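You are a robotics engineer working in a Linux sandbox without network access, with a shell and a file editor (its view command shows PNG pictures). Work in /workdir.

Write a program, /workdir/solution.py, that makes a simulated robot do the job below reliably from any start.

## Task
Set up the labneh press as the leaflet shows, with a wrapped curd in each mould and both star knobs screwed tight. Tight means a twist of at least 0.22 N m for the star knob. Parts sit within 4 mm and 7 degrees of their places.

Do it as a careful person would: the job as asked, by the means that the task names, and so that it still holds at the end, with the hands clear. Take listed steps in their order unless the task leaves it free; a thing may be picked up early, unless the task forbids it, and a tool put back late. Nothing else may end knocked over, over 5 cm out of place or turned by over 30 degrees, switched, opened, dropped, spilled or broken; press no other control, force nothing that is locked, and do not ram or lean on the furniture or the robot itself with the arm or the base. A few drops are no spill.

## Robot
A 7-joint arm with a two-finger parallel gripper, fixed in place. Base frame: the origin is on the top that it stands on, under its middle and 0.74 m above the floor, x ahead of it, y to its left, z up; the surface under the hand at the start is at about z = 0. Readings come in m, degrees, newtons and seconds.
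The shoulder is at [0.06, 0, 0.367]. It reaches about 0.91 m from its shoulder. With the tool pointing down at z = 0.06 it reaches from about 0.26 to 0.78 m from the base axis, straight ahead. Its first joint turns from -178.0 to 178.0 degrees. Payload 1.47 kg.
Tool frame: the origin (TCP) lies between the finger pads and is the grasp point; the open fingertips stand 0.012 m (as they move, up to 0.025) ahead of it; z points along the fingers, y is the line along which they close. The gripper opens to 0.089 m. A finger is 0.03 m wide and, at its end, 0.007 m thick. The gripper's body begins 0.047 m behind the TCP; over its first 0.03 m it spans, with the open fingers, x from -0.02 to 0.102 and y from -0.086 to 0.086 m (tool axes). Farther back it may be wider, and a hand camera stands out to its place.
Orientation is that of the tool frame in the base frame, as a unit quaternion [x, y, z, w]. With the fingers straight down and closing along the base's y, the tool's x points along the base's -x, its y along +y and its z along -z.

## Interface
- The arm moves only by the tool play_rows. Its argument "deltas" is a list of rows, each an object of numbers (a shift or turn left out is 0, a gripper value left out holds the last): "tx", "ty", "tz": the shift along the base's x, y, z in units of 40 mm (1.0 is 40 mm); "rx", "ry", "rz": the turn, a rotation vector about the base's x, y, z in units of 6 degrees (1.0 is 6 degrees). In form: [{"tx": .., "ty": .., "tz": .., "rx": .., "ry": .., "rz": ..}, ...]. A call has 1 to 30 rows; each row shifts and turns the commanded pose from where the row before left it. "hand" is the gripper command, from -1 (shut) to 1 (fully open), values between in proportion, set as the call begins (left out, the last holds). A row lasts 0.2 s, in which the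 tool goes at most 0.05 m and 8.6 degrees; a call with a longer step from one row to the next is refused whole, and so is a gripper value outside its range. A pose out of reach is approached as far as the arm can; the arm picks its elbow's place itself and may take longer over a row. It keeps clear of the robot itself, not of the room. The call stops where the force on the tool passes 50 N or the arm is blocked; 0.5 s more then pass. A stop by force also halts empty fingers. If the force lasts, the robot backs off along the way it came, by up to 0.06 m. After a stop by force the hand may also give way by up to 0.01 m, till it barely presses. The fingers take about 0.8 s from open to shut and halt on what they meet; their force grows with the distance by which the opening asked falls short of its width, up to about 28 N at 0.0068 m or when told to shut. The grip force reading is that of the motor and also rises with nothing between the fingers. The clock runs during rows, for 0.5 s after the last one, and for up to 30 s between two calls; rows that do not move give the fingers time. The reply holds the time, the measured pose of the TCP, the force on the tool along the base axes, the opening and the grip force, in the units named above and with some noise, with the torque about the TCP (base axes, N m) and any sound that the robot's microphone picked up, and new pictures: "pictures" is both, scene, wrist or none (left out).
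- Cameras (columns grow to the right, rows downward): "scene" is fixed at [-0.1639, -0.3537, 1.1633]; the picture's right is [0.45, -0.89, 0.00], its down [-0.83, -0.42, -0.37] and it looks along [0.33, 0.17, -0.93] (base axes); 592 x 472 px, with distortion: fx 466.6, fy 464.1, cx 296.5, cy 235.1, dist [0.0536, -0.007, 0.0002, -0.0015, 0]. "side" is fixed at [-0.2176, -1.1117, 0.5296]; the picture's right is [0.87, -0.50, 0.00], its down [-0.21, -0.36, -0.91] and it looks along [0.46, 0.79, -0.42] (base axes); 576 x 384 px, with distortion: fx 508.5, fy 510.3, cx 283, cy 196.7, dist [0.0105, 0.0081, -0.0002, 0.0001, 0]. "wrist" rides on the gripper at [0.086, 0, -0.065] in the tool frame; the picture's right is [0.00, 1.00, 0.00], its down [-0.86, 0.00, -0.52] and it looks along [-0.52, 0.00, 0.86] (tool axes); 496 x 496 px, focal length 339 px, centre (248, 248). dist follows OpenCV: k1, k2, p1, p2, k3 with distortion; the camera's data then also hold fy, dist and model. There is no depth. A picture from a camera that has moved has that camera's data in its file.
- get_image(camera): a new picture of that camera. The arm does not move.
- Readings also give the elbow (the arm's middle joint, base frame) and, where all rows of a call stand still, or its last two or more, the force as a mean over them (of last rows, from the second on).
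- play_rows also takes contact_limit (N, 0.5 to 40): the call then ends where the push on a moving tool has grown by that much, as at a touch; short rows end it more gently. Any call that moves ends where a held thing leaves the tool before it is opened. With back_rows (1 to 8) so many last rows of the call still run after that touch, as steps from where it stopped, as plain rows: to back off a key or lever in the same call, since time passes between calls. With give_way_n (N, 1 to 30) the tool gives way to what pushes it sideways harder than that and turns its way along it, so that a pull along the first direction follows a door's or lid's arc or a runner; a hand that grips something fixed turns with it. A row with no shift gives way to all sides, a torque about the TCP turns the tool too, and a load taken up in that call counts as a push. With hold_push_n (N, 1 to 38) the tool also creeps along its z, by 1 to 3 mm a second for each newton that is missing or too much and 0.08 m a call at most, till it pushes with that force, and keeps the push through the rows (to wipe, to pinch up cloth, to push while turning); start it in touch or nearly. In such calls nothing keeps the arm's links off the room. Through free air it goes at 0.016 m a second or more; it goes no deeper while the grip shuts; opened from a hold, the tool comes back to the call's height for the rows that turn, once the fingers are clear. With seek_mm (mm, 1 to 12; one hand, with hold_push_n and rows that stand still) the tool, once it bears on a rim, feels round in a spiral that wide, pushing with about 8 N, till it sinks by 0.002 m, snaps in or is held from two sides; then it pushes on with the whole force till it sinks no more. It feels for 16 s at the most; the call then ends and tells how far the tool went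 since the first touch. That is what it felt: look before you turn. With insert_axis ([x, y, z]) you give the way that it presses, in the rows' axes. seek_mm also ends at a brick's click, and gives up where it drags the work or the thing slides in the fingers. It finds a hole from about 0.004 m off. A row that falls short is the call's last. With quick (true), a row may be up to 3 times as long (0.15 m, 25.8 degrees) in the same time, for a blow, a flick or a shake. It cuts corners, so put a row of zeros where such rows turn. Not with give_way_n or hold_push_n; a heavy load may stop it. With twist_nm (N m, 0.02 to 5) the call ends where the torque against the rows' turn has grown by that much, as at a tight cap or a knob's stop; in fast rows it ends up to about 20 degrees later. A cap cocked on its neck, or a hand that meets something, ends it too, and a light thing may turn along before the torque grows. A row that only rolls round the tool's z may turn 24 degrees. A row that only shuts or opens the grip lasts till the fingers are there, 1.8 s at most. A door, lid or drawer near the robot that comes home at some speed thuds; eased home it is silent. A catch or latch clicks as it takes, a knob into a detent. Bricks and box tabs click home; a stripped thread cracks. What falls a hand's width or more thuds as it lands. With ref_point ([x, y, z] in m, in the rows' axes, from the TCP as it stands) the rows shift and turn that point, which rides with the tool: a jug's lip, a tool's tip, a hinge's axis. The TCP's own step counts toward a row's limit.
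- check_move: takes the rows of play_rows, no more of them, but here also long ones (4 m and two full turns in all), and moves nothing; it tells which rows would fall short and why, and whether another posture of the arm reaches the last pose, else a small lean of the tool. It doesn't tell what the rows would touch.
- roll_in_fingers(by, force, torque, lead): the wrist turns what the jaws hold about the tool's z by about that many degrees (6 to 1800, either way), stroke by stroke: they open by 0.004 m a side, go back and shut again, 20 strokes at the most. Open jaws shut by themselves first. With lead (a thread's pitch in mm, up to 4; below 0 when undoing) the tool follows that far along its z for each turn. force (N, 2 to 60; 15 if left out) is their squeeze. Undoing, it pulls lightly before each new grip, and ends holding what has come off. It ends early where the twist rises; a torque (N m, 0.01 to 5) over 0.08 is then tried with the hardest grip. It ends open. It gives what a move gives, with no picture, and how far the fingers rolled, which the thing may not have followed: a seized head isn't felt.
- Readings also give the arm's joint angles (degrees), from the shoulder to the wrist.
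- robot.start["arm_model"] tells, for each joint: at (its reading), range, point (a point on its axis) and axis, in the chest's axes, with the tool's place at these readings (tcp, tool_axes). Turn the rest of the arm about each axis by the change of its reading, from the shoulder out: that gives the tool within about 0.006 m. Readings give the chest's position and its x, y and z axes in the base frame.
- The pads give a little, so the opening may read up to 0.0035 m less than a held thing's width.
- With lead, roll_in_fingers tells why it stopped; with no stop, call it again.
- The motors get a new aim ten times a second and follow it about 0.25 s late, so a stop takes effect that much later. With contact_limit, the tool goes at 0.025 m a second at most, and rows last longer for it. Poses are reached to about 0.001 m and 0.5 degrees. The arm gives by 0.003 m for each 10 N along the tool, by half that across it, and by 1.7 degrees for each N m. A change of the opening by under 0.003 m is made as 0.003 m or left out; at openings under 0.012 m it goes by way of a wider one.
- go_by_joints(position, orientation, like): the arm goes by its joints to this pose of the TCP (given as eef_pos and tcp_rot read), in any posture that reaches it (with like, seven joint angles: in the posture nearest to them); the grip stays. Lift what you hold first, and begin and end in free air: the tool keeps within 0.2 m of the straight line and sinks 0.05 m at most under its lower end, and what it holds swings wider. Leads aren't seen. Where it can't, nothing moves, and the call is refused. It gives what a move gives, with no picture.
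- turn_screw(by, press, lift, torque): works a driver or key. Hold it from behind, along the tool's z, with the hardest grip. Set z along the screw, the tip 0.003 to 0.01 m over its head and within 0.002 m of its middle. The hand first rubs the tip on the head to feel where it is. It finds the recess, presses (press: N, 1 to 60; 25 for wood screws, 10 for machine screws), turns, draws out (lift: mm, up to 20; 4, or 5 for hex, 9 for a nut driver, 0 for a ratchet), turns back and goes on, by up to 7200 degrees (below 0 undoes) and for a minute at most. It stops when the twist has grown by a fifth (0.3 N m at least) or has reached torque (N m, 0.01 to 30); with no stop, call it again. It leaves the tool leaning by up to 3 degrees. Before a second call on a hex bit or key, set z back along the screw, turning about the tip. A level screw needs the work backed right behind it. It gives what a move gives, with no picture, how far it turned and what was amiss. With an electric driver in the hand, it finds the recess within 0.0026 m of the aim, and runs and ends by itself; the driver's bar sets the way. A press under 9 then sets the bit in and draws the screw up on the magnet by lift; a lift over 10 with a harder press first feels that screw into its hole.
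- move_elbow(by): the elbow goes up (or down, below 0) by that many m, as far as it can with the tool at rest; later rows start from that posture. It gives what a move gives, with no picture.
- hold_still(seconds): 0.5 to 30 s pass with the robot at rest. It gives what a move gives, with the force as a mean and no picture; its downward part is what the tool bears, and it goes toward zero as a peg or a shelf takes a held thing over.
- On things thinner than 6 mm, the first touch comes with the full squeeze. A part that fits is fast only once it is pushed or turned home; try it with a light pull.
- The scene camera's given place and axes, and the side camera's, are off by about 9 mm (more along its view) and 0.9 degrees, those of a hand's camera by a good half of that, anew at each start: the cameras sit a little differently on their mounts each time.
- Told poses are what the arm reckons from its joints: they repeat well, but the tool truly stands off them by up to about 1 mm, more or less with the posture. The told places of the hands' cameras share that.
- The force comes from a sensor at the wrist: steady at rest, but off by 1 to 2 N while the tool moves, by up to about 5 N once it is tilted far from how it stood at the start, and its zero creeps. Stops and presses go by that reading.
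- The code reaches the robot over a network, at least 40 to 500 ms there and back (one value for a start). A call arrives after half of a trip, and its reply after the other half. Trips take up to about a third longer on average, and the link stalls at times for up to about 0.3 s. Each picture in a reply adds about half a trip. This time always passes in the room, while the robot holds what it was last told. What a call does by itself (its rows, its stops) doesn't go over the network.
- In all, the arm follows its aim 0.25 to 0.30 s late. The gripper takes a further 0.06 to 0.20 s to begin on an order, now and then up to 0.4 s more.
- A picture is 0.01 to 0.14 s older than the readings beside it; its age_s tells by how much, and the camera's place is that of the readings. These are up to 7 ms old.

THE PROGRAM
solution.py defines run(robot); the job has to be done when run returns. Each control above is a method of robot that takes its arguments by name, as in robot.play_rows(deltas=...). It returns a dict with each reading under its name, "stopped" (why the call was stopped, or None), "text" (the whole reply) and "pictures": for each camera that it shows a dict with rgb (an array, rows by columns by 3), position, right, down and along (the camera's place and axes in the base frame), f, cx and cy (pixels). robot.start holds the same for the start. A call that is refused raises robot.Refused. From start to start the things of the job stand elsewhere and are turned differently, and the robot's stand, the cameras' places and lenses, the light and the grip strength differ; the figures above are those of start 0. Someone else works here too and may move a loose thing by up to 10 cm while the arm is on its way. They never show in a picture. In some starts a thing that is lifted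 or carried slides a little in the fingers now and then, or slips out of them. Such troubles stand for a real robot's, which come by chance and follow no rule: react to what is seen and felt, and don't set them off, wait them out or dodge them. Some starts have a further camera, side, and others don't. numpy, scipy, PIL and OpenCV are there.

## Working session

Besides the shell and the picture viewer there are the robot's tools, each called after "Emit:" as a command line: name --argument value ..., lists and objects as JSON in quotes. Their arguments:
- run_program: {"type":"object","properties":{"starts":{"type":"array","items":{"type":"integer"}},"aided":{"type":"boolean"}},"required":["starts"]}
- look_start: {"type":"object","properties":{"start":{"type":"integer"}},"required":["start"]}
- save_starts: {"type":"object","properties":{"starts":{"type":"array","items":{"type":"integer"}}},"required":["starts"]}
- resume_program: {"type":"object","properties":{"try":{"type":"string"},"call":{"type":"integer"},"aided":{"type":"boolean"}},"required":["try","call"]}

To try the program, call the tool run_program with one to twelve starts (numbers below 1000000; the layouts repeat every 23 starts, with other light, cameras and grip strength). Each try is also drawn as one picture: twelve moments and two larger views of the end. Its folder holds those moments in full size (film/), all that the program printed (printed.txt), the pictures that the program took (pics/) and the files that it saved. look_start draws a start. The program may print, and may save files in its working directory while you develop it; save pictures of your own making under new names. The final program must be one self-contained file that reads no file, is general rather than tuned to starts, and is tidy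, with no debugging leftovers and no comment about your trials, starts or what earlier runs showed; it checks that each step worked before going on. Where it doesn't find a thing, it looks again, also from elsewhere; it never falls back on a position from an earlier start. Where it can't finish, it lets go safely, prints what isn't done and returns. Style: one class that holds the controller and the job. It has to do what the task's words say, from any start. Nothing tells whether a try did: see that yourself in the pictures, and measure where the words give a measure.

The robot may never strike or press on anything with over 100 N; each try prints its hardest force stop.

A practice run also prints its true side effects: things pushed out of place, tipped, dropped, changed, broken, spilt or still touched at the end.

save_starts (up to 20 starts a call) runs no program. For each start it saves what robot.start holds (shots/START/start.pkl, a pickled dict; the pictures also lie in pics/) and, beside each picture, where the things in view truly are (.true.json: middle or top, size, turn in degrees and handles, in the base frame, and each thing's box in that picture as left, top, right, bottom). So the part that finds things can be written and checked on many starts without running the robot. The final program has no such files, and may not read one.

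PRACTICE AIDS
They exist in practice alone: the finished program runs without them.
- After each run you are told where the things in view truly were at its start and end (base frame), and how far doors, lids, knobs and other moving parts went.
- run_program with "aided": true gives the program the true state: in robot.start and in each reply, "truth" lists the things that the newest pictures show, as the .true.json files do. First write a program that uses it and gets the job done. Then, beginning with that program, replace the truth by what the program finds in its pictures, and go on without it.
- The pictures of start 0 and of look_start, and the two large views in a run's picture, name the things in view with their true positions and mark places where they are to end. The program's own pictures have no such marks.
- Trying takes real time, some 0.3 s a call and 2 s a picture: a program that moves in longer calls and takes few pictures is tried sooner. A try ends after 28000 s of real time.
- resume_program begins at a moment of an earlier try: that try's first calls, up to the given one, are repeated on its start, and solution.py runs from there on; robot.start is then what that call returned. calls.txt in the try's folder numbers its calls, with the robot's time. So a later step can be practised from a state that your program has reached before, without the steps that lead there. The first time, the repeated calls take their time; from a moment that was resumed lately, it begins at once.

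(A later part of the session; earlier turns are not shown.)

```bash
cd /workdir && cat p3_move.py
```

```text
    # ------------------------------------------------------------------ moving

    def read(self, reply):
        self.reply, self.gap, self.joints = reply, reply["finger_gap"], np.array(reply["joint angles"])
        self.tool = frame(reply["eef_pos"], Rotation.from_quat(reply["tcp_rot"]).as_rotvec(degrees=True))
        return reply

    def play(self, rows, **options):
        try:
            reply = self.read(self.robot.play_rows(deltas=rows, **options))
        except self.robot.Refused as refusal:
            raise Trouble(f"a move was refused: {refusal}") from None
        if self.held and "left the tool" in (reply["stopped"] or ""):
            raise Trouble(f"the {self.held.kind} has slipped from the fingers")
        return reply

    @staticmethod
    def row(shift, turn):
        units = np.r_[np.divide(shift, 0.04), np.divide(turn, 6)]
        return dict(zip(("tx", "ty", "tz", "rx", "ry", "rz"), units.tolist()))

    def rows(self, poses):
        """The rows that lead from where the tool is through these poses."""
        return [self.row((after - before)[:3, 3], turn_between(before, after))
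                for before, after in zip([self.tool, *poses], poses)]

    def follow(self, poses, **options):
        """Goes through the poses and comes to rest. Returns why it was stopped, if it was."""
        for first in range(0, len(poses), 25):
            leg = line(self.tool, poses[first], 0.048, 8.3) + poses[first + 1:first + 25]
            stopped = self.play(self.rows(leg) + [{}] * 3, **options)["stopped"]
            if stopped or distance(self.tool, leg[-1]) > 0.02 or np.linalg.norm(turn_between(self.tool, leg[-1])) > 8:
                return stopped or SHORT
        return None

    def move(self, pose, step=0.02, **options):
        return self.follow(line(self.tool, pose, step), **options)

    def aim(self, pose):
        """Goes to a pose more exactly than one move does."""
        for _ in range(3):
            stopped = self.move(pose)
            if stopped:
                raise Trouble(f"the arm was stopped: {stopped}")
            if np.hypot(*(self.tool - pose)[:2, 3]) < 0.0004:
                break

    def set_gap(self, gap):
        self.play([{}], hand=float(np.clip(2 * gap / OPEN - 1, -1, 1)))

    def look(self):
        reply = self.play([{}], pictures="wrist")
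        return self.digest(reply["pictures"]["wrist"], self.tool[:3, 3], self.gap)

    def clearance(self, tool, gap, load=None, skip=None):
        """The least room between the room's things and the hand at this pose, with its load."""
        hand = hand_model(round(gap * 1000))
        points, needs = [[wrist_of(tool)], apply(tool, hand.points)], [[0.065], hand.room]
        if load:
            points.append(apply(tool @ load.in_hand, load.form.skin))
            needs.append(np.zeros(len(points[-1])))
        points, needs = np.concatenate(points), np.concatenate(needs)
        bodies = [(thing.pose, body) for thing in self.things if thing is not self.held and thing is not skip
                  for body in thing.form.solids] + [(np.eye(4), body) for body in STAND + self.room]
        least = 0.05
        for pose, body in bodies:
            corners = apply(pose, body.corners)
            near = np.maximum(corners.min(0) - points, points - corners.max(0)).max(1) - needs < least
            near[0] &= body is not STAND[-1]  # the arm itself keeps its wrist off its column
            if near.any():
                beyond = (points[near] - pose[:3, 3]) @ pose[:3, :3] @ body.faces[:, :3].T + body.faces[:, 3]
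                least = min(least, (beyond.max(1) - needs[near]).min())
        return least

    @staticmethod
    def lowest(tool, gap, load=None):
        """The height of the lowest point of the hand and its load."""
        hand = hand_model(round(gap * 1000))
        low = (apply(tool, hand.points)[:, 2] - hand.room).min()
        return min(low, apply(tool @ load.in_hand, load.form.corners)[:, 2].min()) if load else low

    def room_at(self, tool):
        """The least room round the hand, as it is now and with what it holds, at this pose."""
        return min(self.clearance(tool, self.gap, self.held), self.lowest(tool, self.gap, self.held))

    def draw_clear(self):
        """Raises the hand till it and its load are clear of everything."""
        poses = [shifted(self.tool, (0, 0, rise)) for rise in np.arange(0.02, 0.11, 0.02)]
        self.move(next((pose for pose in poses if self.room_at(pose) > ROOM), poses[-1]), 0.005, contact_limit=12)

    def route(self, goal, nearest):
        """The lowest clear way to a pose that goes round the first joint no nearer than this, or None."""
        start, end = to_polar(self.tool), to_polar(goal)
        if not self.wrist_side():
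            start[3] = wrap(start[3] + self.joints[6]) - self.joints[6]
        ways = [[start, end]] if distance(self.tool, goal) < 0.06 else []
        for floor in np.arange(0.07, 0.33, 0.035):
            tops = [key + np.eye(6)[2] * max(0.0, floor - self.lowest(from_polar(key), self.gap, self.held))
                    for key in (start, end)]
            inner = [np.r_[np.clip(top[0], nearest, 0.62), top[1:]] for top in tops]
            ways += [[start, *inner, end], [start, tops[0], *inner, tops[1], end]]
        for keys in ways:
            poses = [pose for first, second in zip(keys, keys[1:]) if abs(second - first).max() > 1e-6
                     for pose in arc(first, second)] or [goal]
            steps = (pose for before, after in zip([self.tool, *poses], poses) for pose in line(before, after, 0.02))
            if all(self.room_at(pose) > min(ROOM, 0.12 * distance(pose, self.tool), 0.12 * distance(pose, goal))
                   for pose in steps):
                return poses
        return None

    def reaches(self, poses, further=()):
        """Whether the arm can follow a way and then go straight on through some more poses."""
        poses = poses[::-(len(poses) // (30 - len(further)) + 1)][::-1] + list(further)
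        try:
            return "would fall short" not in self.robot.check_move(deltas=self.rows(poses))
        except self.robot.Refused:
            return False

    def travel(self, goal, further=()):
        """Goes to a pose if there is a clear way and the further poses can be reached from it."""
        close_in = min(to_polar(pose)[0] for pose in (self.tool, goal)) < 0.3
        ways = (self.route(goal, nearest) for nearest in ((0.24, 0.33) if close_in else (0.24,)))
        poses = next((way for way in ways if way and self.reaches(way, further)), None)
        if not poses:
            return False
        behind = [self.tool, *poses]
        stopped = self.follow(poses)
        if stopped == SHORT:
            reached = np.argmin([distance(pose, self.tool) for pose in behind])
            self.follow(behind[reached::-1][:5])
        elif stopped:
            raise Trouble(f"the arm was stopped on its way: {stopped}")
        return not stopped

    def tool_at(self, joints):
        """The tool's pose at these joint angles."""
        arm, pose = self.arm, frame(SHOULDER * [0, 0, 1])
        for point, axis, change in zip(arm.point, arm.axis, joints - arm.at):
            pose = pose @ frame(point, axis * change) @ frame(-point)
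        return pose @ frame(arm.tcp, Rotation.from_matrix(arm.tool_axes.T).as_rotvec(degrees=True))

    def wrist_side(self):
        """0 in the usual posture; 1 or -1 with the wrist turned over, which reaches nearer to the robot."""
        return np.sign(self.joints[4]) * (self.joints[5] < 0 and abs(self.joints[4]) > 90)

    def contorted(self):
        """Whether the elbow or the wrist has swung far out of the arm's plane."""
        return max(abs(self.joints[[2, 4]])) > 50

    def steer(self, joints):
        """Leads the arm by rows toward these joint angles, till its wrist has them."""
        for _ in range(8):
            change = joints - self.joints
            if abs(change[4:6]).max() < 10:
                return
            change *= min(1, 30 / abs(change).max())
            mend = self.tool @ np.linalg.inv(self.tool_at(self.joints))
            poses = [mend @ self.tool_at(self.joints + change * share) for share in np.arange(1, 9) / 8]
            if min(map(self.room_at, poses)) < ROOM or self.follow(poses):
                raise Trouble("the wrist has no room to turn over")

    def flip_wrist(self, side, gate, end):
        """Takes the sixth joint through zero, on the way by a gate to an end posture."""
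        mirror, swing = np.resize((side, 1), 7), np.eye(7)[0] * to_polar(self.tool)[1]
        self.steer(gate * mirror + swing)
        self.steer(np.r_[self.joints[:5], np.sign(end[5]) * 35, self.joints[6]])
        self.steer(end * mirror + swing)

    def raise_elbow(self):
        """Brings the arm into its plane, in steps small enough to foresee its way; stretched, it passes higher."""
        joints = ELBOW_UP + np.eye(7)[0] * to_polar(self.tool)[1]
        shares = np.linspace(0, 1, 4 * int(abs(joints - self.joints).max() / 50) + 5)[1:, None]
        for stretch in (0, 15, 30, 45):
            way = self.joints + (joints - self.joints) * shares - np.eye(7)[3] * stretch * np.sin(np.pi * shares)
            tools = [self.tool_at(angles) for angles in way]
            if min(map(self.room_at, tools)) > 2 * ROOM:
                break
        else:
            return
        for angles, tool in zip(way[3::4], tools[3::4]):
            turn = Rotation.from_matrix(tool[:3, :3]).as_quat()
            with suppress(self.robot.Refused):
                self.read(self.robot.go_by_joints(position=tool[:3, 3].tolist(), orientation=turn.tolist(),
                                                  like=angles.tolist()))
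        self.play([{}] * 2)

    def take_posture(self, side, bearing):
        """Puts the wrist to this side, high over the table. A long swing begins with the elbow up."""
        if not self.wrist_side() and abs(bearing - to_polar(self.tool)[1]) > SWING:
            self.take_posture(0, to_polar(self.tool)[1])
        if self.room_at(self.tool) < ROOM / 3:
            self.draw_clear()
        key = to_polar(self.tool)
        gates = ((0.27, bearing, 0.27, 0, 0, 0), (0.27, key[1], 0.27, 0, 0, 0),
                 (np.clip(key[0], 0.24, 0.5), key[1], 0.27, *key[3:]))
        if not any(self.travel(from_polar(gate)) for gate in gates) and self.tool[2, 3] < 0.25:
            self.move(shifted(self.tool, (0, 0, 0.27 - self.tool[2, 3])), 0.005, contact_limit=12)
            if self.tool[2, 3] < 0.23:
                return
        if self.wrist_side() not in (0, side):
            self.flip_wrist(self.wrist_side(), FLIP_BACK, ELBOW_UP)
        if not self.wrist_side():
            self.raise_elbow()
            if side:
                self.flip_wrist(side, FLIP_OVER, WRIST_OVER)

    def postures_for(self, pose):
        """The wrist's sides with which to try for a pose, the best first; None is the arm as it stands."""
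        radius, bearing, z = to_polar(pose)[:3]
        over = [1, -1] if bearing < 0 else [-1, 1]
        if radius < 0.205 and z > 0.14:
            return [None, *over, 0] if self.wrist_side() else [*over, 0]
        sides = [0, *over] if radius < 0.3 else [0]
        easy = self.held or not self.contorted() and abs(bearing - to_polar(self.tool)[1]) < SWING
        return [None, *sides] if easy or distance(self.tool, pose) < 0.06 else sides

    def travel_to_one(self, options, what, skip=0):
        """Goes to the first option that can be reached, in another posture if need be, and returns it.

        An option has a pose and further poses that have to be reachable from there. So many of
        the postures are skipped at first. A shoulder that has swung near its limits is brought back.
        """
        sides = self.postures_for(options[0].pose) if options else []
        for side in islice(cycle(sides), skip, skip + len(sides)):
            if side is not None:
                self.take_posture(side, to_polar(options[0].pose)[1])
            option = next((option for option in options if self.travel(option.pose, option.further)), None)
            if option and (side is not None or self.wrist_side() or (abs(self.joints[:2]) < (155, 110)).all()):
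                return option
        raise Trouble(f"{what} is out of reach")

    @staticmethod
    def best(options, count):
        return sorted(options, key=lambda option: option.cost)[:count]

    @staticmethod
    def strain(tool):
        """How awkward a pose is for the arm."""
        key = to_polar(tool)
        if np.linalg.norm(wrist_of(tool) - SHOULDER) > 0.645 or abs(key[3]) > 160:
            return np.inf
        return abs(key[3]) / 90 + np.hypot(*key[4:]) / 10

    def eye_pose(self, target, reach, spin, inward=0.0):
        """The tool's pose from which the camera looks at a point from this far."""
        pose = from_polar((0, to_polar(frame(target))[1], 0, spin, 0, inward))
        return shifted(pose, target - apply(pose @ self.mount, (0, 0, reach)))
```

```bash
cd /workdir && sed -n 1,330p p4_job.py
```

```text
    # ------------------------------------------------------------------ looking round

    def scan(self, poses, count=None):
        """Pictures from those of these poses that can be reached."""
        return list(islice((self.look() for pose in poses if self.travel(pose)), count))

    def overview(self, turn):
        """Pictures of the whole table, from stands that are swung round by this much."""
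        return self.scan(from_polar(np.add(key, (0, turn, 0, 0, 0, 0))) for key in SURVEY)

    def look_round(self, point, reach):
        """Up to three pictures of a point from different sides."""
        if self.contorted() and not self.held:
            self.take_posture(0, to_polar(frame(point))[1])
        stands = ((0, -30), (-70, 0), (70, 0), (0, 10), (-50, -30), (50, -30), (-40, 20), (40, 20), (0, -50))
        return self.scan((self.eye_pose(point, reach, spin, inward) for spin, inward in stands), 3)

    def survey(self):
        """Looks over the table, calibrates the camera on the press base and finds the things."""
        self.travel(from_polar((0.38, to_polar(self.tool)[1], 0.36, 0, 0, 0)))
        views = []
        for turn in (0, 20, -20):
            views += self.overview(turn)
            self.learn_wood(views)
            self.find_table(views)
            for kind in ("leaflet", "base"):
                self.take_stock([kind], views, slack=0.016)
            if len(self.things) == 2:
                break
        else:
            raise Failure("the press base or the leaflet is not to be seen")
        self.base = self.all_of("base")[0]
        self.find_walls()
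        close = self.calibrate(views)
        for thing in self.things:
            thing.pose = self.measure(thing, close if thing is self.base else views)[0]
        self.take_stock(COUNTS, views + close)

    def find_walls(self):
        """Keeps the hand from the wall behind the leaflet and from what stands beside the table."""
        middle, size, yaw = cv2.minAreaRect(self.table)
        for quarter in range(4):
            side = frame((*middle, 0), (0, 0, yaw + 90 * quarter))
            wall = side[:2, 0] @ self.all_of("leaflet")[0].pose[:2, 1] > 0.7
            edge = size[quarter % 2] / 2 + (0 if wall else 0.05)
            self.room.append(solid(apply(side, block((edge, edge + 1), (-2, 2), (-0.1, 2 if wall else 0.15)))))

    def calibrate(self, views):
        """Fits the camera's place on the hand to pictures of the press base from all round."""
        base, level = self.base, (0.005, 0.005, 0, 0, 0, 3)
        stands = ((0, -30), (-55, 0), (-125, -8), (-90, -20), (0, 0), (55, 0), (125, -8), (90, -20),
                  (100, 25), (50, 20), (0, 20), (-50, 20), (-100, 25), (-130, 35), (130, 35))
        middle = apply(base.pose, (0, 0, SLAB_TOP))
        poses = [self.eye_pose(middle, 0.33, *stand) for stand in stands]
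        close = self.scan((pose for pose in poses if to_polar(pose)[0] > 0.24), 8)
        base.pose = self.fit(base, base.pose, views + close, level, reaches=(12, 9, 6, 4), calibrate=True)[0]
        base.pose, support = self.fit(base, base.pose, close, level, calibrate=True)
        log("calibrated", len(close), round(support, 2))
        if len(close) < 3 or support < 0.4:
            raise Failure("the camera could not be calibrated on the press base")
        return close

    def study(self, thing):
        """Measures a thing that may lean on another or have fallen over. Returns whether it is there."""
        views = self.look_round(apply(thing.pose, (0, 0, thing.form.height / 2)), 0.26)
        pose, quality = self.measure_askew(thing, views)
        self.note("study", thing, pose, views, quality)
        if quality > 0.3:
            thing.pose, thing.quality, thing.unsure = pose, quality, False
        return quality > 0.3

    def candidates(self, kind, lost):
        """Things that may be a missing one: round where it was lost, all over the table, or on top of others."""
        if lost:
            if lost.pose[2, 3] > 0.02:
                yield new_thing(kind, lost.pose)
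            place = lost.pose[:3, 3] * [1, 1, 0]
            yield from self.detect([kind], self.look_round(place, 0.36), middle=place, span=0.25)[:3]
        yield from self.detect([kind], self.overview(0))[:3]
        if lost:
            hosts = [other for other in self.things if not other.placed and other.kind != "leaflet"]
            for host in sorted(hosts, key=lambda other: distance(other.pose, lost.pose) - 2 * other.form.radius)[:4]:
                yield self.detect_on(host, lost, self.look_round(apply(host.pose, (0, 0, 0.03)), 0.33))
        for turn in (20, -20):
            yield from self.detect([kind], self.overview(turn))[:3]

    def search(self, kind, lost=None):
        """Finds a missing thing and adds it to the known ones."""
        self.set_gap(OPEN)
        found = []
        for thing in self.candidates(kind, lost):
            self.note("candidate", thing, q=thing.quality)
            if thing.quality > 0.04 and self.study(thing):
                found.append(thing)
                if thing.quality > (0.55 if apply(thing.pose, thing.form.corners)[:, 2].min() > 0.015 else 0.45):
                    break
        if not found:
            raise Failure(f"a {kind} is not to be seen")
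        self.things.append(max(found, key=lambda thing: thing.quality))
        return self.things[-1]

    def find_press(self):
        """Measures the press base anew, and shifts all that is on it along. Returns whether it was seen."""
        before = self.base.pose
        views = self.look_round(apply(before, (0, 0, SLAB_TOP)), 0.38)
        parts = [(thing, np.linalg.inv(before) @ thing.pose) for thing in self.things if thing.placed]
        measured = []
        for pose in [before, *self.blobs("base", views, before[:3, 3], 0.3)[:2]]:
            self.base.pose = pose @ frame(turn=(0, 0, 180 * (pose[:3, 0] @ before[:3, 0] < 0)))
            measured.append(self.measure(self.base, views, 0.016))
        pose, quality = max(measured, key=lambda result: result[1])
        self.note("press", self.base, pose, views, quality)
        self.base.pose = pose if quality > 0.25 else before
        for thing, on_base in parts:
            thing.pose = self.base.pose @ on_base
        return quality > 0.25

    # ------------------------------------------------------------------ picking up

    @staticmethod
    def grasps(kind, lean, cant=0):
        """The tool's poses that hold a part, in its frame, leaning about the line of closing and canted across it."""
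        part = PARTS[kind]
        heel = 0.011 * np.clip(lean / 24, -1, 1)
        tip = part.tip + np.sin(np.radians(np.abs([lean, cant]))) @ (0.015 - abs(heel), part.width / 2 + 0.01)
        return [frame(turn=(0, 0, yaw)) @ frame((part.spot[0], y, tip)) @ DOWN @ frame(turn=(cant, lean, 0))
                @ frame((heel, 0, -tip_lead(part.width)))
                for yaw, y in product(part.yaws, {part.spot[1], -part.spot[1]})]

    def waist_grasps(self, thing):
        """The tool's poses that hold a fallen part by its waist, with the fingertips off the table, in its frame."""
        height, width = PARTS[thing.kind].waist
        reach = frame((0, 0, 0.007 - tip_lead(width)))
        if thing.kind == "bar":
            on_edge = frame((0, 0, height), (-90 * np.sign(thing.pose[2, 1]), 0, 0)) @ frame((0, 0, 0.006))
            return [on_edge @ frame(turn=(0, 0, yaw)) @ DOWN @ reach for yaw in (0, 180)]
        upturned, grasps = tilt_of(thing.pose) > 165, []
        x, y = thing.pose[:2, 0 if upturned else 2]
        waist = frame(apply(thing.pose, (0, 0, height)), (0, 0, np.degrees(np.arctan2(y, x))))
        for roll, yaw, lean in product(ROLLS if upturned else (0, 22, -22), (0, 180), LEANS):
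            rolled = thing.pose @ frame(turn=(0, 0, roll)) @ np.linalg.inv(thing.pose)
            tool = rolled @ waist @ frame(turn=(0, 0, yaw)) @ DOWN @ frame(turn=(0, lean, 0)) @ reach
            tool = tool @ frame((np.sign(lean) * np.clip(0.002 - self.lowest(tool, width), 0, 0.011), 0, 0))
            lift = np.clip(0.002 - self.lowest(tool, width), 0, 0.005)
            grasps.append(np.linalg.inv(thing.pose) @ shifted(tool, (0, 0, lift)))
        return grasps

    @staticmethod
    def righting(thing, in_hand):
        """The tool's turn from straight down that sets a held part most nearly upright, and the tilt then left."""
        if abs(in_hand[1, 2]) > 0.9:  # a bar that is held on edge only has to topple
            return (45, 0, 0), 45
        lean = np.degrees(np.arctan2(in_hand[0, 2], -in_hand[2, 2]))
        lean = wrap(lean - np.mean(LEAN_RANGE), 180 if thing.form.reversible else 360) + np.mean(LEAN_RANGE)
        return (0, np.clip(lean, *LEAN_RANGE), 0), abs(lean - np.clip(lean, *LEAN_RANGE))

    def grasp_options(self, thing, grasps, width):
        """The best of these grasps that have room."""
        options, back = [], frame((0, 0, -0.06))
        for grasp in grasps:
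            tool = thing.pose @ grasp
            if self.strain(tool) < np.inf and self.lowest(tool, width) > 0.001:
                gap = width + PARTS[thing.kind].spare
                room = min(self.clearance(pose, gap, skip=thing) for pose in (tool, tool @ back))
                cost = self.strain(tool) - 100 * min(room, 0.02) + self.righting(thing, np.linalg.inv(grasp))[1] / 5
                if room > 0.0015:
                    options.append(SimpleNamespace(cost=cost, pose=tool @ back, further=[tool], grasp=grasp,
                                                   width=width))
        return self.best(options, 5)

    def approach(self, thing):
        """Brings the open hand over a part and measures it from there. Returns the grasp and its width."""
        part = PARTS[thing.kind]
        for _ in range(4):
            options = []
            if tilt_of(thing.pose) < 50:
                for lean in (0, 12, -12, 24, -24, 36, -36):
                    options += self.grasp_options(thing, self.grasps(thing.kind, lean), part.width)
                for cant in (12, -12, 20, -20) if thing.kind == "bar" else ():
                    options += self.grasp_options(thing, self.grasps("bar", 0, cant), part.width)
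            if tilt_of(thing.pose) > (40 if thing.kind == "bar" else 20) and part.waist:
                options += self.grasp_options(thing, self.waist_grasps(thing), part.waist[1])
            option = self.travel_to_one(options, f"the {thing.kind}")
            self.set_gap(option.width + part.spare)
            before, view = thing.pose, self.look()
            pose, quality = self.measure(thing, [view], 0.012)
            self.note("hover", thing, pose, [view], quality)
            if quality < (0.1 if thing.troubles else 0.25):
                raise Trouble(f"the {thing.kind} is not where it was")
            thing.pose = pose = pose if quality > 0.25 else before
            if distance(before, pose) < 0.008 and np.linalg.norm(turn_between(before, pose)) < 12:
                break
        return option.grasp, option.width

    def pick(self, thing):
        """Takes a part and lifts it. Returns whether it is held straight."""
        if thing.unsure or any(self.overlaps(thing, slate, 0.01) for slate in self.all_of("slate")):
            self.study(thing)
        grasp, width = self.approach(thing)
        tool = thing.pose @ grasp
        self.move(tool @ frame((0, 0, -0.055)))
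        stopped = self.move(tool, 0.005, contact_limit=6)
        if distance(self.tool, tool) > (0.003 if stopped else 0.007):
            raise Trouble(f"the fingers do not get down to the {thing.kind}")
        thing.in_hand = np.linalg.inv(grasp)
        thing.in_hand[[0, 2], 3] = (np.linalg.inv(self.tool) @ thing.pose)[[0, 2], 3]
        self.grip(thing, width)
        view, straight = self.look(), tilt_of(grasp @ DOWN) < 1 and tilt_of(thing.pose) < 4
        if straight and thing.kind in ("tray", "mould", "bar"):
            self.trim_camera(view)
        seen, thing.clarity = self.see_held(view, thing.in_hand)
        self.note("held", thing, view.tool @ seen, [view], thing.clarity)
        log("   bias", ((seen - thing.in_hand)[:3, 3] * 1000).round(2), turn_between(thing.in_hand, seen).round(2))
        if not self.gripping() or thing.clarity < 0.2 or not -0.012 < self.gap - width < 0.005:
            self.let_go()
            raise Trouble(f"the {thing.kind} is not in the fingers")
        thing.seems = np.linalg.inv(thing.in_hand) @ seen
        gripped, way = self.tool, -self.tool[:3, 2] if thing.pose[2, 3] < 0.02 else np.eye(3)[2]
        if self.move(shifted(gripped, 0.045 * way), 0.005, contact_limit=min(8 + abs(self.reply["force"][2]), 30)):
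            self.move(gripped, 0.005, contact_limit=12)
            self.let_go()
            raise Trouble(f"the {thing.kind} does not come up freely")
        return straight

    def grip(self, thing, width):
        """Shuts the fingers on a part; on a curd in small steps, and only till they hold it."""
        if thing.kind == "curd":
            for gap in np.arange(width + 0.003, width - 0.011, -0.0032):
                self.set_gap(gap)
                if self.reply["grip_force"] > CURD_GRIP and self.play([{}])["grip_force"] > CURD_GRIP:
                    break
            corners, across, squeeze = thing.form.corners, thing.in_hand[1, :3], 1 - (gap + 0.0015) / width
            thing.form = shape((LIGHT,), [solid(corners - squeeze * np.outer(corners @ across, across))])
        else:
            self.set_gap(0)
        if thing.kind == "bar":  # canted fingers turn it square to their pads
            cant = wrap(np.degrees(np.arctan2(*thing.in_hand[[2, 1], 1])), 90)
            middle = apply(thing.in_hand, (0, 0, thing.form.height / 2))
            thing.in_hand = self.nudged(thing.in_hand, middle, np.eye(3), np.array([0, 0, 0, -cant, 0, 0]))
        self.held = thing

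    def gripping(self):
        """Whether the fingers' opening and force tell that they hold something; a doubtful reading is taken again."""
        least = 0.6 if self.held.kind == "curd" else 5
        readings = (self.play([{}]) if again else self.reply for again in (False, True))
        return any(reading["finger_gap"] > 0.0004 and reading["grip_force"] > least for reading in readings)

    def loose_gap(self):
        """An opening a little wider than the held part."""
        return max(self.gap, PARTS[self.held.kind].width) + 0.012

    def let_go(self):
        gap, thing, self.held = self.loose_gap(), self.held, None
        thing.form = SHAPES[thing.kind]
        self.set_gap(gap)

    def trim_camera(self, view):
        """Corrects the camera's place by the held part: the fingers centre a round one and square a long one."""
        thing, turn = self.held, 2 * bool(self.held.form.period)
        seen, support = self.see_held(view, thing.in_hand, (0.003, 0.003, 0.003, 0, turn, turn), (9, 6, 3, 2))
        log("   centre", round((seen - thing.in_hand)[1, 3] * 1000, 2), turn_between(thing.in_hand, seen).round(2), round(support, 2))
        if support > 0.5 and turn:
            self.mount = frame(turn=turn_between(seen, thing.in_hand) * [0, 0, 1]) @ self.mount
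        elif support > 0.5:
            self.mount[1, 3] -= (seen - thing.in_hand)[1, 3]

    def see_held(self, view, in_hand, spread=(0.003, 0.0007, 0.003, 3, 4, 0.5), reaches=(4, 3, 2, 2)):
        """Where the held part shows in the tool frame, if it is near this pose, and how clearly."""
        spread = np.multiply(spread, (1, 1, 1, self.held.kind == "tray", 1, 1))  # pinched by one wall, it may droop
        pose, support = self.fit(self.held, view.tool @ in_hand, [view], spread, view.tool[:3, :3], (), reaches)
        return np.linalg.inv(view.tool) @ pose, support

    def check_hold(self, view):
        """Follows a slide of the held part in the fingers. Returns whether it was a large one."""
        thing, steps = self.held, np.linspace(-0.014, 0.014, 29)
        before = thing.in_hand @ thing.seems
        unmoved = self.see_held(view, before, np.zeros(6))[1]
        seen, support = self.see_held(view, before)
        swept = self.sweep(thing, view.tool @ before, [view], (steps, [0], steps, [0], np.arange(-15, 16, 3), [0]),
                           view.tool[:3, :3])[0]
        other, other_support = self.see_held(view, np.linalg.inv(view.tool) @ swept)
        log("   supports", round(unmoved, 2), round(support, 2), round(other_support, 2))
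        colour, other_colour = (self.colour_match(thing, view.tool @ pose, [view])[0] for pose in (seen, other))
        if other_support > support + 0.15 and other_colour > colour - 0.05:
            seen, support = self.see_held(view, other)
        self.note("held", thing, view.tool @ seen @ np.linalg.inv(thing.seems), [view], support)
        log("   slide", ((seen - before)[:3, 3] * 1000).round(2), turn_between(before, seen).round(2))
        if not self.gripping() or support < min(0.3, 0.6 * thing.clarity):
            raise Trouble(f"the {thing.kind} has shifted or slipped from the fingers")
        if support < unmoved + 0.12:
            return False
        thing.in_hand = seen @ np.linalg.inv(thing.seems)
        return distance(before, seen) > 0.003 or np.linalg.norm(turn_between(before, seen)) > 3

    # ------------------------------------------------------------------ putting down

    def carry(self, goals, rise, load=None):
        """Brings the held part over one of these poses and returns that pose."""
        thing, options = self.held, []
        for goal in goals:
            tool = goal @ np.linalg.inv(thing.in_hand)
            if self.strain(tool) < np.inf and self.lowest(tool, self.gap) > 0.0005:
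                room = min(self.clearance(shifted(tool, (0, 0, z)), gap, load)
                           for z, gap in product((0, rise), (self.gap, self.loose_gap())))
                if room > 0:
                    options.append(SimpleNamespace(cost=self.strain(tool) - 100 * min(room, 0.03), goal=goal,
                                                   pose=shifted(tool, (0, 0, rise + 0.02)),
                                                   further=[shifted(tool, (0, 0, -0.012))]))
        return self.travel_to_one(self.best(options, 10), f"the place for the {thing.kind}").goal

    def free_spots(self):
        """The places on the table that have the most room for the held part, near ones first."""
        taken = np.concatenate([apply(thing.pose, thing.form.skin) for thing in self.things if thing is not self.held])

        def merit(spot):
            free = min(np.hypot(*(taken[:, :2] - spot[:2]).T).min(), self.inset(spot) - 0.02)
            return min(free - self.held.form.radius, 0.08) - 0.04 * np.linalg.norm(spot - self.tool[:3, 3])

        spots = [from_polar((radius, bearing, 0, 0, 0, 0))[:3, 3]
                 for radius in np.arange(0.35, 0.61, 0.05) for bearing in range(-100, 81, 6)]
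        return sorted(spots, key=merit, reverse=True)[:6]

    def set_down(self):
        """Stands the held part on a free piece of the table, as upright as the hand can."""
        thing, goals = self.held, []
        with suppress(Trouble):
            self.check_hold(self.look())
        turn = self.righting(thing, thing.in_hand)[0]
        for spot, yaw in product(self.free_spots(), ALL_ROUND):
            tool = frame(turn=(0, 0, yaw)) @ DOWN @ frame(turn=turn)
```

```bash
cd /workdir && sed -n 330,620p p4_job.py
```

```text
            tool = frame(turn=(0, 0, yaw)) @ DOWN @ frame(turn=turn)
            middle = apply(tool @ thing.in_hand, (0, 0, thing.form.height / 2))
            low = min(self.lowest(tool, self.gap, thing),
                      *(self.lowest(tool, gap) - 0.002 for gap in (self.gap, self.loose_gap())))
            goals.append(shifted(tool @ thing.in_hand, spot - (*middle[:2], low)))
        goal = self.carry(goals, 0.02, thing)
        tool = goal @ np.linalg.inv(thing.in_hand)
        self.move(shifted(tool, (0, 0, 0 if turn[0] else -0.008)), 0.003, contact_limit=4)
        thing.pose, thing.unsure = goal, thing.troubles > 0 or tilt_of(goal) > 5
        self.let_go()
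        self.move(shifted(self.tool, 0.06 * (np.eye(3)[2] - tool[2, 1] * tool[:3, 1])))

    def lower(self, tool, part):
        """Lowers the held part till it bears on something. Returns how far the tool is still above this pose."""
        free = self.reply["force"][2]
        self.move(shifted(tool, (0, 0, 0 if part.drop else -0.008)), 0.003, contact_limit=5)
        log("   contact", ((self.tool - tool)[:3, 3] * 1000).round(2))
        # A part that only scrapes ends that move too, so the rest is done in steps that are felt at rest.
        for z in np.arange((self.tool - tool)[2, 3] - 0.002, -0.002, -0.002):
            if (self.tool - tool)[2, 3] < part.play / 2 or self.reply["force"][2] - free > 3:
                break
            self.move(shifted(tool, (0, 0, z)))
        log("   stepped", ((self.tool - tool)[:3, 3] * 1000).round(2), round(self.reply["force"][2] - free, 1))
        if not self.gripping():
            raise Trouble(f"the {self.held.kind} has slipped from the fingers")
        if (self.tool - tool)[2, 3] > part.play and not part.drop:
            self.play([{}] * 3, hold_push_n=6, seek_mm=4, insert_axis=[0, 0, -1])
            log("   seek", ((self.tool - tool)[:3, 3] * 1000).round(2))
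        return (self.tool - tool)[2, 3]

    def check_host(self, host, view):
        """Measures the thing that the held part is to go on, from the posture that will put it there."""
        spread = (0.0008, 0.0008, 0.0005, 0, 0, 0.3 * bool(host.form.period))
        pose, support = self.fit(host, host.pose, [view], spread, others=self.neighbours(host, host.pose))
        self.note("host", host, pose, [view], support)
        log("   host change", ((pose - host.pose)[:3, 3] * 1000).round(2), round(support, 2))
        if support > 0.4:
            host.pose = pose
        return support > 0.3

    def seat(self, host, place):
        """Puts the held part at this place on its host."""
        thing, doubted = self.held, False
        part = PARTS[thing.kind]
        rise, yaws = part.rise - part.drop, (0, 180) if thing.form.period == 180 else ALL_ROUND
        for _ in range(5):
            goals = [host.pose @ frame(np.add(place, (0, 0, part.drop)), (0, 0, yaw)) for yaw in yaws]
            on_host = np.linalg.inv(host.pose) @ self.carry(goals, rise)
            view = self.look()
            if self.check_hold(view):
                if thing.kind == "tray":
                    raise Trouble("the tray hangs from the fingertips")
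                continue
            if self.check_host(host, view) or doubted:
                tool = host.pose @ on_host @ np.linalg.inv(thing.in_hand)
                self.aim(shifted(tool, (0, 0, rise + 0.004)))
                left = self.lower(tool, part)
                if left < part.play:
                    thing.pose, thing.placed = host.pose @ on_host @ frame((0, 0, -part.drop)), True
                    self.let_go()
                    self.move(shifted(self.tool, (0, 0, rise + 0.03)))
                    return
                self.move(shifted(self.tool, (0, 0, rise + 0.02 - left)), 0.005, contact_limit=12)
            if not doubted and not self.find_press():
                break
            doubted = True
        raise Trouble(f"the {thing.kind} does not go into its place")

    @staticmethod
    def sits(thing, goal):
        """Whether a part is in its place; a knob may be on its way down its rod."""
        part, offset = PARTS[thing.kind], (thing.pose - goal) @ (0, 0, thing.form.height, 1)
        swerve = wrap(yaw_of(thing.pose) - yaw_of(goal), 180) * (thing.form.period == 180)
        return (np.hypot(*offset[:2]) < 0.005 and -0.013 < offset[2] < max(part.play, 0.0025) and abs(swerve) < 4
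                and tilt_of(thing.pose) < part.slant)

    def check_place(self, thing, goal):
        """Looks whether a part that was let go sits in its place; the tray could ride on a pin."""
        view, believed = self.look(), thing.pose
        thing.pose, quality = self.measure(thing, [view], 0.004)
        self.note("placed", thing, thing.pose, [view], quality)
        log("   placed change", ((thing.pose - goal)[:3, 3] * 1000).round(2))
        if quality < 0.2 or not self.sits(thing, goal):
            thing.pose, views = believed, self.look_round(apply(goal, (0, 0, thing.form.height)), 0.22)
            thing.pose, quality = self.measure(thing, views, 0.004)
            self.note("placed2", thing, thing.pose, views, quality)
        if thing.kind == "tray":
            self.study(thing)
        if quality < 0.15 or not self.sits(thing, goal):
            raise Trouble(f"the {thing.kind} does not sit in its place")

    @staticmethod
    def settle(thing, goal):
        """Takes a part as placed: level, and but for a knob, at its seat's height."""
        x, y, top = apply(thing.pose, (0, 0, thing.form.height))
        z = top - thing.form.height if thing.kind == "knob" else goal[2, 3]
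        thing.pose, thing.placed = frame((x, y, z), (0, 0, yaw_of(thing.pose))), True

    # ------------------------------------------------------------------ the knobs

    def reach_knob(self, knob):
        """Brings the open hand over a knob, at the end of a stroke that has room.

        Returns the stroke's length and the spin at which it begins.
        """
        options = []
        self.set_gap(PARTS["knob"].width + PARTS["knob"].spare)
        for stroke, grasp in product((180, 120, 60), self.grasps("knob", 0)):
            tools = [knob.pose @ frame(turn=(0, 0, turn)) @ grasp for turn in range(0, stroke + 1, 30)]
            cost = max(map(self.strain, tools)) - stroke / 90
            if cost < np.inf and min(self.clearance(tool, self.gap, skip=knob) for tool in tools) > 0.003:
                options.append(SimpleNamespace(cost=cost, pose=shifted(tools[0], (0, 0, 0.03)), stroke=stroke,
                                               further=[shifted(tool, (0, 0, -0.015)) for tool in tools]))
        option = self.travel_to_one(self.best(options, 18), "a knob", knob.cramped)
        return option.stroke, to_polar(option.further[-1])[3]

    def wind_back(self, knob, spin):
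        """Rolls the open hand back to this spin, and measures the knob from both ends of that roll."""
        views, back = [self.look()], spin - to_polar(self.tool)[3]
        count, steps = int(abs(back) / 20) + 1, np.linspace(-0.005, 0.005, 11)
        self.play([self.row((0, 0, 0), -self.tool[:3, 2] * back / count)] * count + [{}] * 2)
        views.append(self.look())
        pose = self.sweep(knob, knob.pose, views, (steps, steps, steps, [0], [0], range(-30, 30, 10)))[0]
        pose, quality = self.rate(knob, pose, views, (0.002, 0.002, 0.002, 0, 0, 5), ())
        self.note("knob", knob, pose, views, quality)
        if quality < 0.25:
            raise Trouble("a knob is not on its rod")
        knob.pose = pose
        knob.seat = knob.seat or KNOB_Z + np.clip(pose[2, 3] - KNOB_ON_Z, -0.003, 0.003)

    def turn_knob(self, knob, degrees, short=-np.inf):
        """Screws a knob down by up to this much, but to this far short of its seat. Returns whether it came tight."""
        (stroke, spin), opening = self.reach_knob(knob), self.gap
        for index in range(degrees // stroke):
            self.wind_back(knob, spin)
            left = (knob.pose[2, 3] - knob.seat - short) / PITCH * 360
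            if left < stroke / 2:
                break
            tool = min((knob.pose @ grasp for grasp in self.grasps("knob", 0)),
                       key=lambda pose: np.linalg.norm(turn_between(self.tool, pose)))
            if index == 0 and self.move(tool, 0.005, contact_limit=6):
                raise Trouble("the fingers met something at a knob")
            self.aim(tool)
            try:
                reply = self.read(self.robot.roll_in_fingers(by=stroke, force=25, torque=TWIST, lead=PITCH * 1000))
            except self.robot.Refused as refusal:
                reply = {"stopped": f"refused: {refusal}"}
            self.set_gap(opening)
            rolled, stopped = reply.get("fingers rolled", 0), reply["stopped"] or ""
            drift = (self.tool - tool)[:2, 3]
            knob.pose = shifted(knob.pose, (*drift, -PITCH * rolled / 360)) @ frame(turn=(0, 0, -rolled))
            if "twist" in stopped:
                return True
            if stopped or rolled < 6 or np.hypot(*drift) > 0.003:
                knob.cramped += 1
                break
        return False

    def run_down(self, knob):
        """Screws a knob down till it is just above its collar; further down it would tip the bar."""
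        for _ in range(4):
            tight = self.turn_knob(knob, 3240, 0.0015)
            if knob.pose[2, 3] - knob.seat < (0.0045 if tight else 0.0021):
                return
        raise Failure("a knob does not go down its rod")

    def tighten(self, knobs):
        """Turns the knobs by turns till both are tight, and the first still is."""
        firm = 0
        for knob in islice(cycle(knobs), 20):
            try:
                firm = firm + 1 if self.turn_knob(knob, 360) else 0
            except Trouble as trouble:
                log("TROUBLE", trouble)
                firm = 0
                self.draw_clear()
                self.find_press()
            if firm == 3:
                return
        raise Failure("the knobs do not come tight")

    # ------------------------------------------------------------------ the job

    def fetch(self, thing):
        """Picks a part up; one that comes up leaning is stood upright and taken again."""
        for _ in range(6):
            if self.pick(thing):
                return
            self.set_down()
        raise Trouble(f"the {thing.kind} does not stand upright")

    def recover(self, thing, goal):
        """Sets a part down if it is still held, and else finds it again. Returns the part."""
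        thing.troubles += 1
        by_press = np.hypot(*(self.tool - self.base.pose)[:2, 3]) < 0.25
        self.play([{}] * 4)
        kept = self.held and self.gripping()
        if self.held and not kept:
            pose = self.tool @ thing.in_hand
            thing.pose = goal if np.hypot(*(pose - goal)[:2, 3]) < 0.01 else shifted(pose, (0, 0, -pose[2, 3]))
            self.let_go()
        self.draw_clear()
        if kept:
            self.set_down()
        if by_press:
            self.find_press()
        if kept:
            return thing
        self.things = [other for other in self.things if other is not thing]
        return self.search(thing.kind, thing)

    def choose(self, kind, goal):
        """The loose part to go on with: one that has fallen into its place or onto others, else the least trouble."""
        loose = [thing for thing in self.all_of(kind) if not thing.placed] or [self.search(kind)]
        return min(loose, key=lambda thing: (not self.sits(thing, goal), thing.troubles - 3 * (thing.pose[2, 3] > 0.02)))

    def install(self, kind, host, place):
        """Fetches a part of this kind and seats it on its host, trying anew where that goes wrong."""
        def goal():
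            return host.pose @ frame(place)

        thing = None
        for attempt in range(10):
            try:
                if thing:
                    self.recover(thing, goal()).troubles = attempt
                thing = self.choose(kind, goal())
                if not self.sits(thing, goal()):
                    self.fetch(thing)
                    self.seat(host, place)
                    self.check_place(thing, goal())
                self.settle(thing, goal())
                if kind == "knob":
                    self.run_down(thing)
                return thing
            except Trouble as trouble:
                log("TROUBLE", trouble)
                reason = trouble
        raise Failure(str(reason))

    def assemble(self):
        """The leaflet's steps, in their order."""
        self.survey()
        for thing in self.things:
            self.note("found", thing, q=thing.quality)
        tray = self.install("tray", self.base, (0, 0, SLAB_TOP))
        moulds = [self.install("mould", tray, (x, 0, FLOOR)) for x in (-SEAT_X, SEAT_X)]
        for mould in moulds:
            self.install("curd", mould, (0, 0, FLOOR))
        for mould in moulds:
            self.install("plunger", mould, (0, 0, FLOOR + SHAPES["curd"].height))
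        self.install("bar", self.base, (0, 0, BAR_Z))
        for x in (-ROD_X, ROD_X):
            self.install("collar", self.base, (x, 0, COLLAR_Z))
        self.tighten([self.install("knob", self.base, (x, 0, KNOB_ON_Z)) for x in (-ROD_X, ROD_X)][::-1])

    def withdraw(self):
        """Puts down what is still held and takes the hand clear."""
        with suppress(Trouble):
            if self.held and self.gripping():
                self.draw_clear()
                self.set_down()
        with suppress(Trouble):
            if self.held:
                self.move(shifted(self.tool, (0, 0, -self.tool[2, 3])), 0.004, contact_limit=4)
                self.let_go()
            self.draw_clear()
            self.move(shifted(self.tool, (0, 0, 0.05)))

    def run(self):
        try:
            self.assemble()
        except (Trouble, Failure) as failure:
            missing = [kind for kind in PARTS if sum(thing.placed for thing in self.all_of(kind)) < COUNTS[kind]]
            print(f"Stopped because {failure}. Not done:", ", ".join([*missing, "tightening the knobs"]))
        self.withdraw()


def run(robot):
    LabnehPress(robot).run()
```

```bash
cd /workdir && cat dev.py devrun.py quick.py full.py drops.py exp.py mkstate.py ed.py strip.py; cat ev.sh lg.sh; cat tl.py; ls runs | tail -30
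```

```text
import pickle, time, traceback
np.set_printoptions(precision=4, suppress=True, linewidth=170)
LOG = open('log.txt', 'w')
def log(*a):
    print(*a, file=LOG, flush=True)
class Spy:
    def __init__(s, robot):
        s.r = robot; s.n = 0; s.start = robot.start; s.Refused = robot.Refused
    def __getattr__(s, name):
        f = getattr(s.r, name)
        def g(**k):
            s.n += 1
            r = f(**k)
            o = {a: b for a, b in k.items() if a != 'deltas'}
            if name == 'check_move':
                if 'would fall short' in r: log(f'  #{s.n} check', str(r['would fall short'])[:200])
            else:
                extra = {a[:12]: (b[:70] if isinstance(b, str) and name == 'play_rows' else b) for a, b in r.items() if a not in ('mean force', 'text', 'clock', 'eef_pos', 'tcp_rot', 'force', 'torque', 'finger_gap', 'grip_force', 'joint angles', 'elbow', 'chest position', 'chest axes', 'pictures', 'truth') and b}
                log(f"  #{s.n} t{r['clock']:.0f} {name[:4]}{len(k.get('deltas', []))}", o or '', r['eef_pos'], 'F', r['force'], 'g', r['finger_gap'], r['grip_force'], 'q', [round(x) for x in r['joint angles']], extra or '')
            return r
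        return g
class Dev(LabnehPress):
    nview = 0; truth = []
    def look(s):
        v = super().look(); s.nview += 1; v.n = s.nview
        p = dict(s.reply['pictures']['wrist']); p.update(tcp=s.tool[:3, 3], gap=s.gap, mount=s.mount, truth=s.reply.get('truth'), things=[(t.kind, t.pose) for t in s.things], held=(s.held.kind, s.held.in_hand) if s.held else None)
        pickle.dump(p, open(f'v{v.n:03d}.pkl', 'wb')); log('view', v.n)
        s.truth = s.reply.get('truth') or []
        return v
    def note(s, what, thing, pose=None, views=(), q=None):
        pose = thing.pose if pose is None else pose
        c = apply(pose, (0, 0, thing.form.height / 2)); e = ''
        T = s.truth['things'] if isinstance(s.truth, dict) else s.truth
        T = [o for o in T if thing.kind in o['name']]
        if T:
            o = min(T, key=lambda o: np.linalg.norm(c - o['centre'])); e = f"err {((c - o['centre']) * 1000).round(1)} true tilt {o['tilt']} yaw {o['yaw']}"
        log(what, thing.kind, pose[:3, 3], f'yaw {yaw_of(pose):.1f} tilt {tilt_of(pose):.1f}', '' if q is None else f'q {q:.2f}', e)
        for v in views[-1:]:
            im = np.ascontiguousarray(v.image.clip(0, 255).astype(np.uint8)[..., ::-1])
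            pts = s.outline(thing, pose, v)[0]
            for x, y in s.project(v, apply(pose, pts))[::2]:
                if 0 <= x < 495 and 0 <= y < 495: im[int(round(y)), int(round(x))] = (0, 255, 0)
            cv2.imwrite(f'o{v.n:03d}_{what}_{thing.kind}.jpg', im)
    def dump(s, name):
        pickle.dump({k: v for k, v in s.__dict__.items() if k not in ('robot', 'reply', 'truth')}, open(name, 'wb'))
    def install(s, *a):
        s.dump(f'state{s.robot.n:03d}.pkl'); log('==== install', a[0], 'state', s.robot.n)
        return super().install(*a)
    def recover(s, thing, goal):
        s.dump(f'state{s.robot.n:03d}_rec.pkl')
        r = s.robot.r.get_image(camera='scene'); s.robot.n += 1; cv2.imwrite(f'rec{s.robot.n:03d}.jpg', r['pictures']['scene']['rgb'][..., ::-1])
        T = r.get('truth') or []; T = T['things'] if isinstance(T, dict) else T
        log('   truth', [(o['centre'], o['tilt']) for o in T if thing.kind in o['name']], 'tool', s.tool[:3, 3])
        return super().recover(thing, goal)
    def quick(s): return QUICK and min(to_polar(s.base.pose @ frame((x, 0, 0)))[0] for x in (-.1, .1)) > .215
    def run_down(s, knob): s.turn_knob(knob, 360, 0) if s.quick() else super().run_down(knob)
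    def tighten(s, knobs): s.quick() or super().tighten(knobs)
def run(robot):
    job = Dev(Spy(robot))
    try:
        job.run()
    except Exception:
        log(traceback.format_exc()); print(traceback.format_exc()[-300:])
    log('END')
    job.dump('state.pkl')

QUICK = True

QUICK = False


class Dev(Dev):
    """Practice only: lets parts fall on purpose, once per install, to exercise the recovery."""
    armed = False
    def install(s, kind, *a):
        s.rng = getattr(s, 'rng', None) or np.random.default_rng(int(abs(s.base.pose[:2, 3]).sum() * 1e7))
        s.armed = s.rng.random() < (0.75 if kind in ('tray', 'bar') else 0.55)
        return super().install(kind, *a)
    def seat(s, *a):
        s.seating = True
        try: return super().seat(*a)
        finally: s.seating = False
    def follow(s, poses, **o):
        if s.armed and s.held and getattr(s, 'seating', False) and not o and len(poses) > 6:
            s.armed = False
            k = int(s.rng.integers(1, len(poses) - 2))
            super().follow(poses[:k])
            log('FORCED DROP', s.held.kind, k, len(poses))
            s.read(s.robot.play_rows(deltas=s.rows(poses[k:k + 2]), hand=float(min(1, 2 * (s.gap + .012) / OPEN - 1))))
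            raise Trouble('forced drop')
        return super().follow(poses, **o)
def resume(robot):
    j = Dev.__new__(Dev); j.__dict__.update(STATE); j.robot = Spy(robot); j.read(robot.start); return j
def run(robot):
    j = resume(robot); r = j.robot
    def steer(target, key, tag):
        for n in range(8):
            change = target - j.joints
            if abs(change[key]).max() < 10: break
            change *= min(1, 30 / abs(change).max())
            fix = j.tool @ np.linalg.inv(j.tool_at(j.joints))
            s = j.follow([fix @ j.tool_at(j.joints + change * k / 8) for k in range(1, 9)])
            log(tag, j.joints.round(), to_polar(j.tool).round(2), s or '')
    try:
        az = -92
        E0 = np.add(ELBOW_UP, np.eye(7)[0] * az)
        for sign in (1, -1):
            m = np.array([sign, 1, sign, 1, sign, 1, sign]); b = np.eye(7)[0] * az
            steer(np.array([15, -30, -15, 145, 105, 25, -95]) * m + b, [4, 5], 'A')
            q = j.joints.copy(); q[5] = -35; steer(q, [5], 'B')
            steer(np.array(WRIST_OVER[0]) * m + b, [4, 5], 'C')
            log(j.travel(from_polar((.27, az, .27, -30 * sign, 0, 0))), j.joints.round())
            log(j.travel(from_polar((.184, az, .2, -30 * sign, 0, 0)), [from_polar((.17, az, .135, -30 * sign, 0, 0))]), j.joints.round())
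            log(j.travel(from_polar((.27, az, .27, 0, 0, 0))), j.joints.round())
            steer(np.array([15, -30, -15, 145, 75, -25, -65]) * m + b, [4, 5], 'a')
            q = j.joints.copy(); q[5] = 35; steer(q, [5], 'b')
            steer(E0, [4, 5], 'c')
            log(j.travel(from_polar((.27, az, .27, 0, 0, 0))), j.joints.round())
    except Exception:
        log(traceback.format_exc())
import sys,base64,zlib
open('/workdir/state.py','w').write("import base64,zlib\nSTATE=pickle.loads(zlib.decompress(base64.b64decode(%r)))\n"%base64.b64encode(zlib.compress(open(sys.argv[1],'rb').read())).decode())
def sub(f, a, b, n=1):
    s = open('/workdir/' + f).read()
    assert s.count(a) == n, (f, s.count(a), a[:60])
    open('/workdir/' + f, 'w').write(s.replace(a, b))
def between(f, a, b, new):
    s = open('/workdir/' + f).read()
    assert s.count(a) == 1, (f, s.count(a), a)
    i = s.index(a); k = s.index(b, i + 1) if b else len(s)
    open('/workdir/' + f, 'w').write(s[:i] + new + s[k:])
P1, P2, P3, P4 = 'p1_geo.py', 'p2_see.py', 'p3_move.py', 'p4_job.py'
import re
s=''.join(open(f'/workdir/{f}.py').read() for f in ('p1_geo','p2_see','p3_move','p4_job'))
s=re.sub(r'        for thing in self.things:\n +self.note\("found".*\n','',s)
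s=re.sub(r'except Trouble as trouble:\n +log\("TROUBLE", trouble\)\n( +firm)',r'except Trouble:\n\1',s)
s=re.sub(r'^ +(log|self\.note)\(.*\n','',s,flags=re.M)
print(s,end='')
#!/bin/bash
# ev.sh run [from] [to]: events only
grep -n 'TROUBLE\|FORCED\|   truth\|^study\|^candidate\|====\|^press\|placed2\|seek\|Error' runs/$1/log.txt | awk -F: -v a=${2:-0} -v b=${3:-99999} '$1>=a && $1<=b' | grep -v 'TROUBLE forced' | sed -E 's/ +/ /g; s/([0-9]\.[0-9]{3})[0-9]+/\1/g; s/, / /g; s/true tilt/T/; s/ yaw [-0-9.]+$//; s/ state [0-9]+//' | cut -c1-150
#!/bin/bash
# lg.sh run from to : compact log lines
sed -n "$2,$3p" runs/$1/log.txt | sed -E "s/'joints allow': \[[^]]*\],? ?//; s/, 'stopped in r': '[^']*'//; s/\{\} *$//; s/\{'position': .*'like': \[([^]]*)\].*\}( \[)/GO\2/; s/'pictures': 'wrist'/pic/; s/'contact_limit'/cl/; s/'hand': (-?[0-9]\.[0-9]{0,2})[0-9]*/hand \1/; s/([0-9]\.[0-9]{4})[0-9]+/\1/g; s/, / /g; s/ +/ /g; s/'force': 25 'torque': 0.34 'lead': 1.25//" | cut -c1-${4:-190}
import sys,time,pickle,glob
from truth import things
src=open('/workdir/p1_geo.py').read()+open('/workdir/p2_see.py').read()+open('/workdir/p3_move.py').read()+open('/workdir/p4_job.py').read()
exec(src)
from mont import mont
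np.set_printoptions(precision=4,suppress=True,linewidth=150)
def log(*a): pass
def new(start=0):
    j=LabnehPress(SimpleNamespace(start=pickle.load(open(f'/workdir/shots/{start}/start.pkl','rb'))));j.note=lambda *a,**k:None;return j
def load(j,f,state=False):
    p=pickle.load(open(f,'rb'));v=j.digest(p,p['tcp'],p['gap']);v.p=p;v.rgb=p['rgb']
    if state:
        j.mount=p['mount'].copy();j.tool=v.tool;j.gap=p['gap']
        j.things=[new_thing(k,q) for k,q in p['things']]
    return v
def T(kind,pose): return new_thing(kind,pose)
def draw(j,v,items,scale=2,crop=None):
    im=cv2.resize(np.ascontiguousarray(v.rgb[...,::-1]),None,fx=scale,fy=scale,interpolation=cv2.INTER_CUBIC);P=[]
    for it in items:
        pts=it if isinstance(it,np.ndarray) else apply(it.pose,j.outline(it,it.pose,v)[0])
        px=(j.project(v,pts)+.5)*scale-.5;P.append(px)
        for x,y in px: cv2.circle(im,(int(round(x)),int(round(y))),1 if scale>1.5 else 0,(0,255,0),-1)
    if crop and len(np.concatenate(P)):
        c=np.concatenate(P).mean(0).astype(int).clip(crop//2,496*scale-crop//2).astype(int);im=im[c[1]-crop//2:c[1]+crop//2,c[0]-crop//2:c[0]+crop//2]
    return im
PAL=np.array([[0,0,0],[40,70,120],[90,90,90],[230,230,230],[0,200,255],[0,0,255]],np.uint8)
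import __main__
for _k in ('LabnehPress','SimpleNamespace'): setattr(__main__,_k,globals()[_k])
def at(run,pat,n=0):
    """view number preceding the n-th log line matching pat"""
    import re
    v=None;out=[]
    for l in open(f'/workdir/runs/{run}/log.txt'):
        if l.startswith('view '): v=int(l.split()[1])
        elif re.search(pat,l): out.append((v,l.strip()))
    return out
def job(run,state='state.pkl'):
    j=new(0); j.__dict__.update(pickle.load(open(f'/workdir/runs/{run}/{state}','rb'))); j.held=None; return j
def vw(j,run,n,state=True): return load(j,f'/workdir/runs/{run}/v{n:03d}.pkl',state)
025_start32
025_start35
025_start38
025_start39
025_start43
025_start44
026_start35
026_start39
026_start45
026_start46
026_start50
026_start51
026_start57
026_start60
027_start35
027_start39
027_start44
027_start49
027_start54
027_start56
027_start59
027_start64
028_start56
028_start58
028_start61
028_start62
028_start63
028_start65
028_start66
028_start67
```

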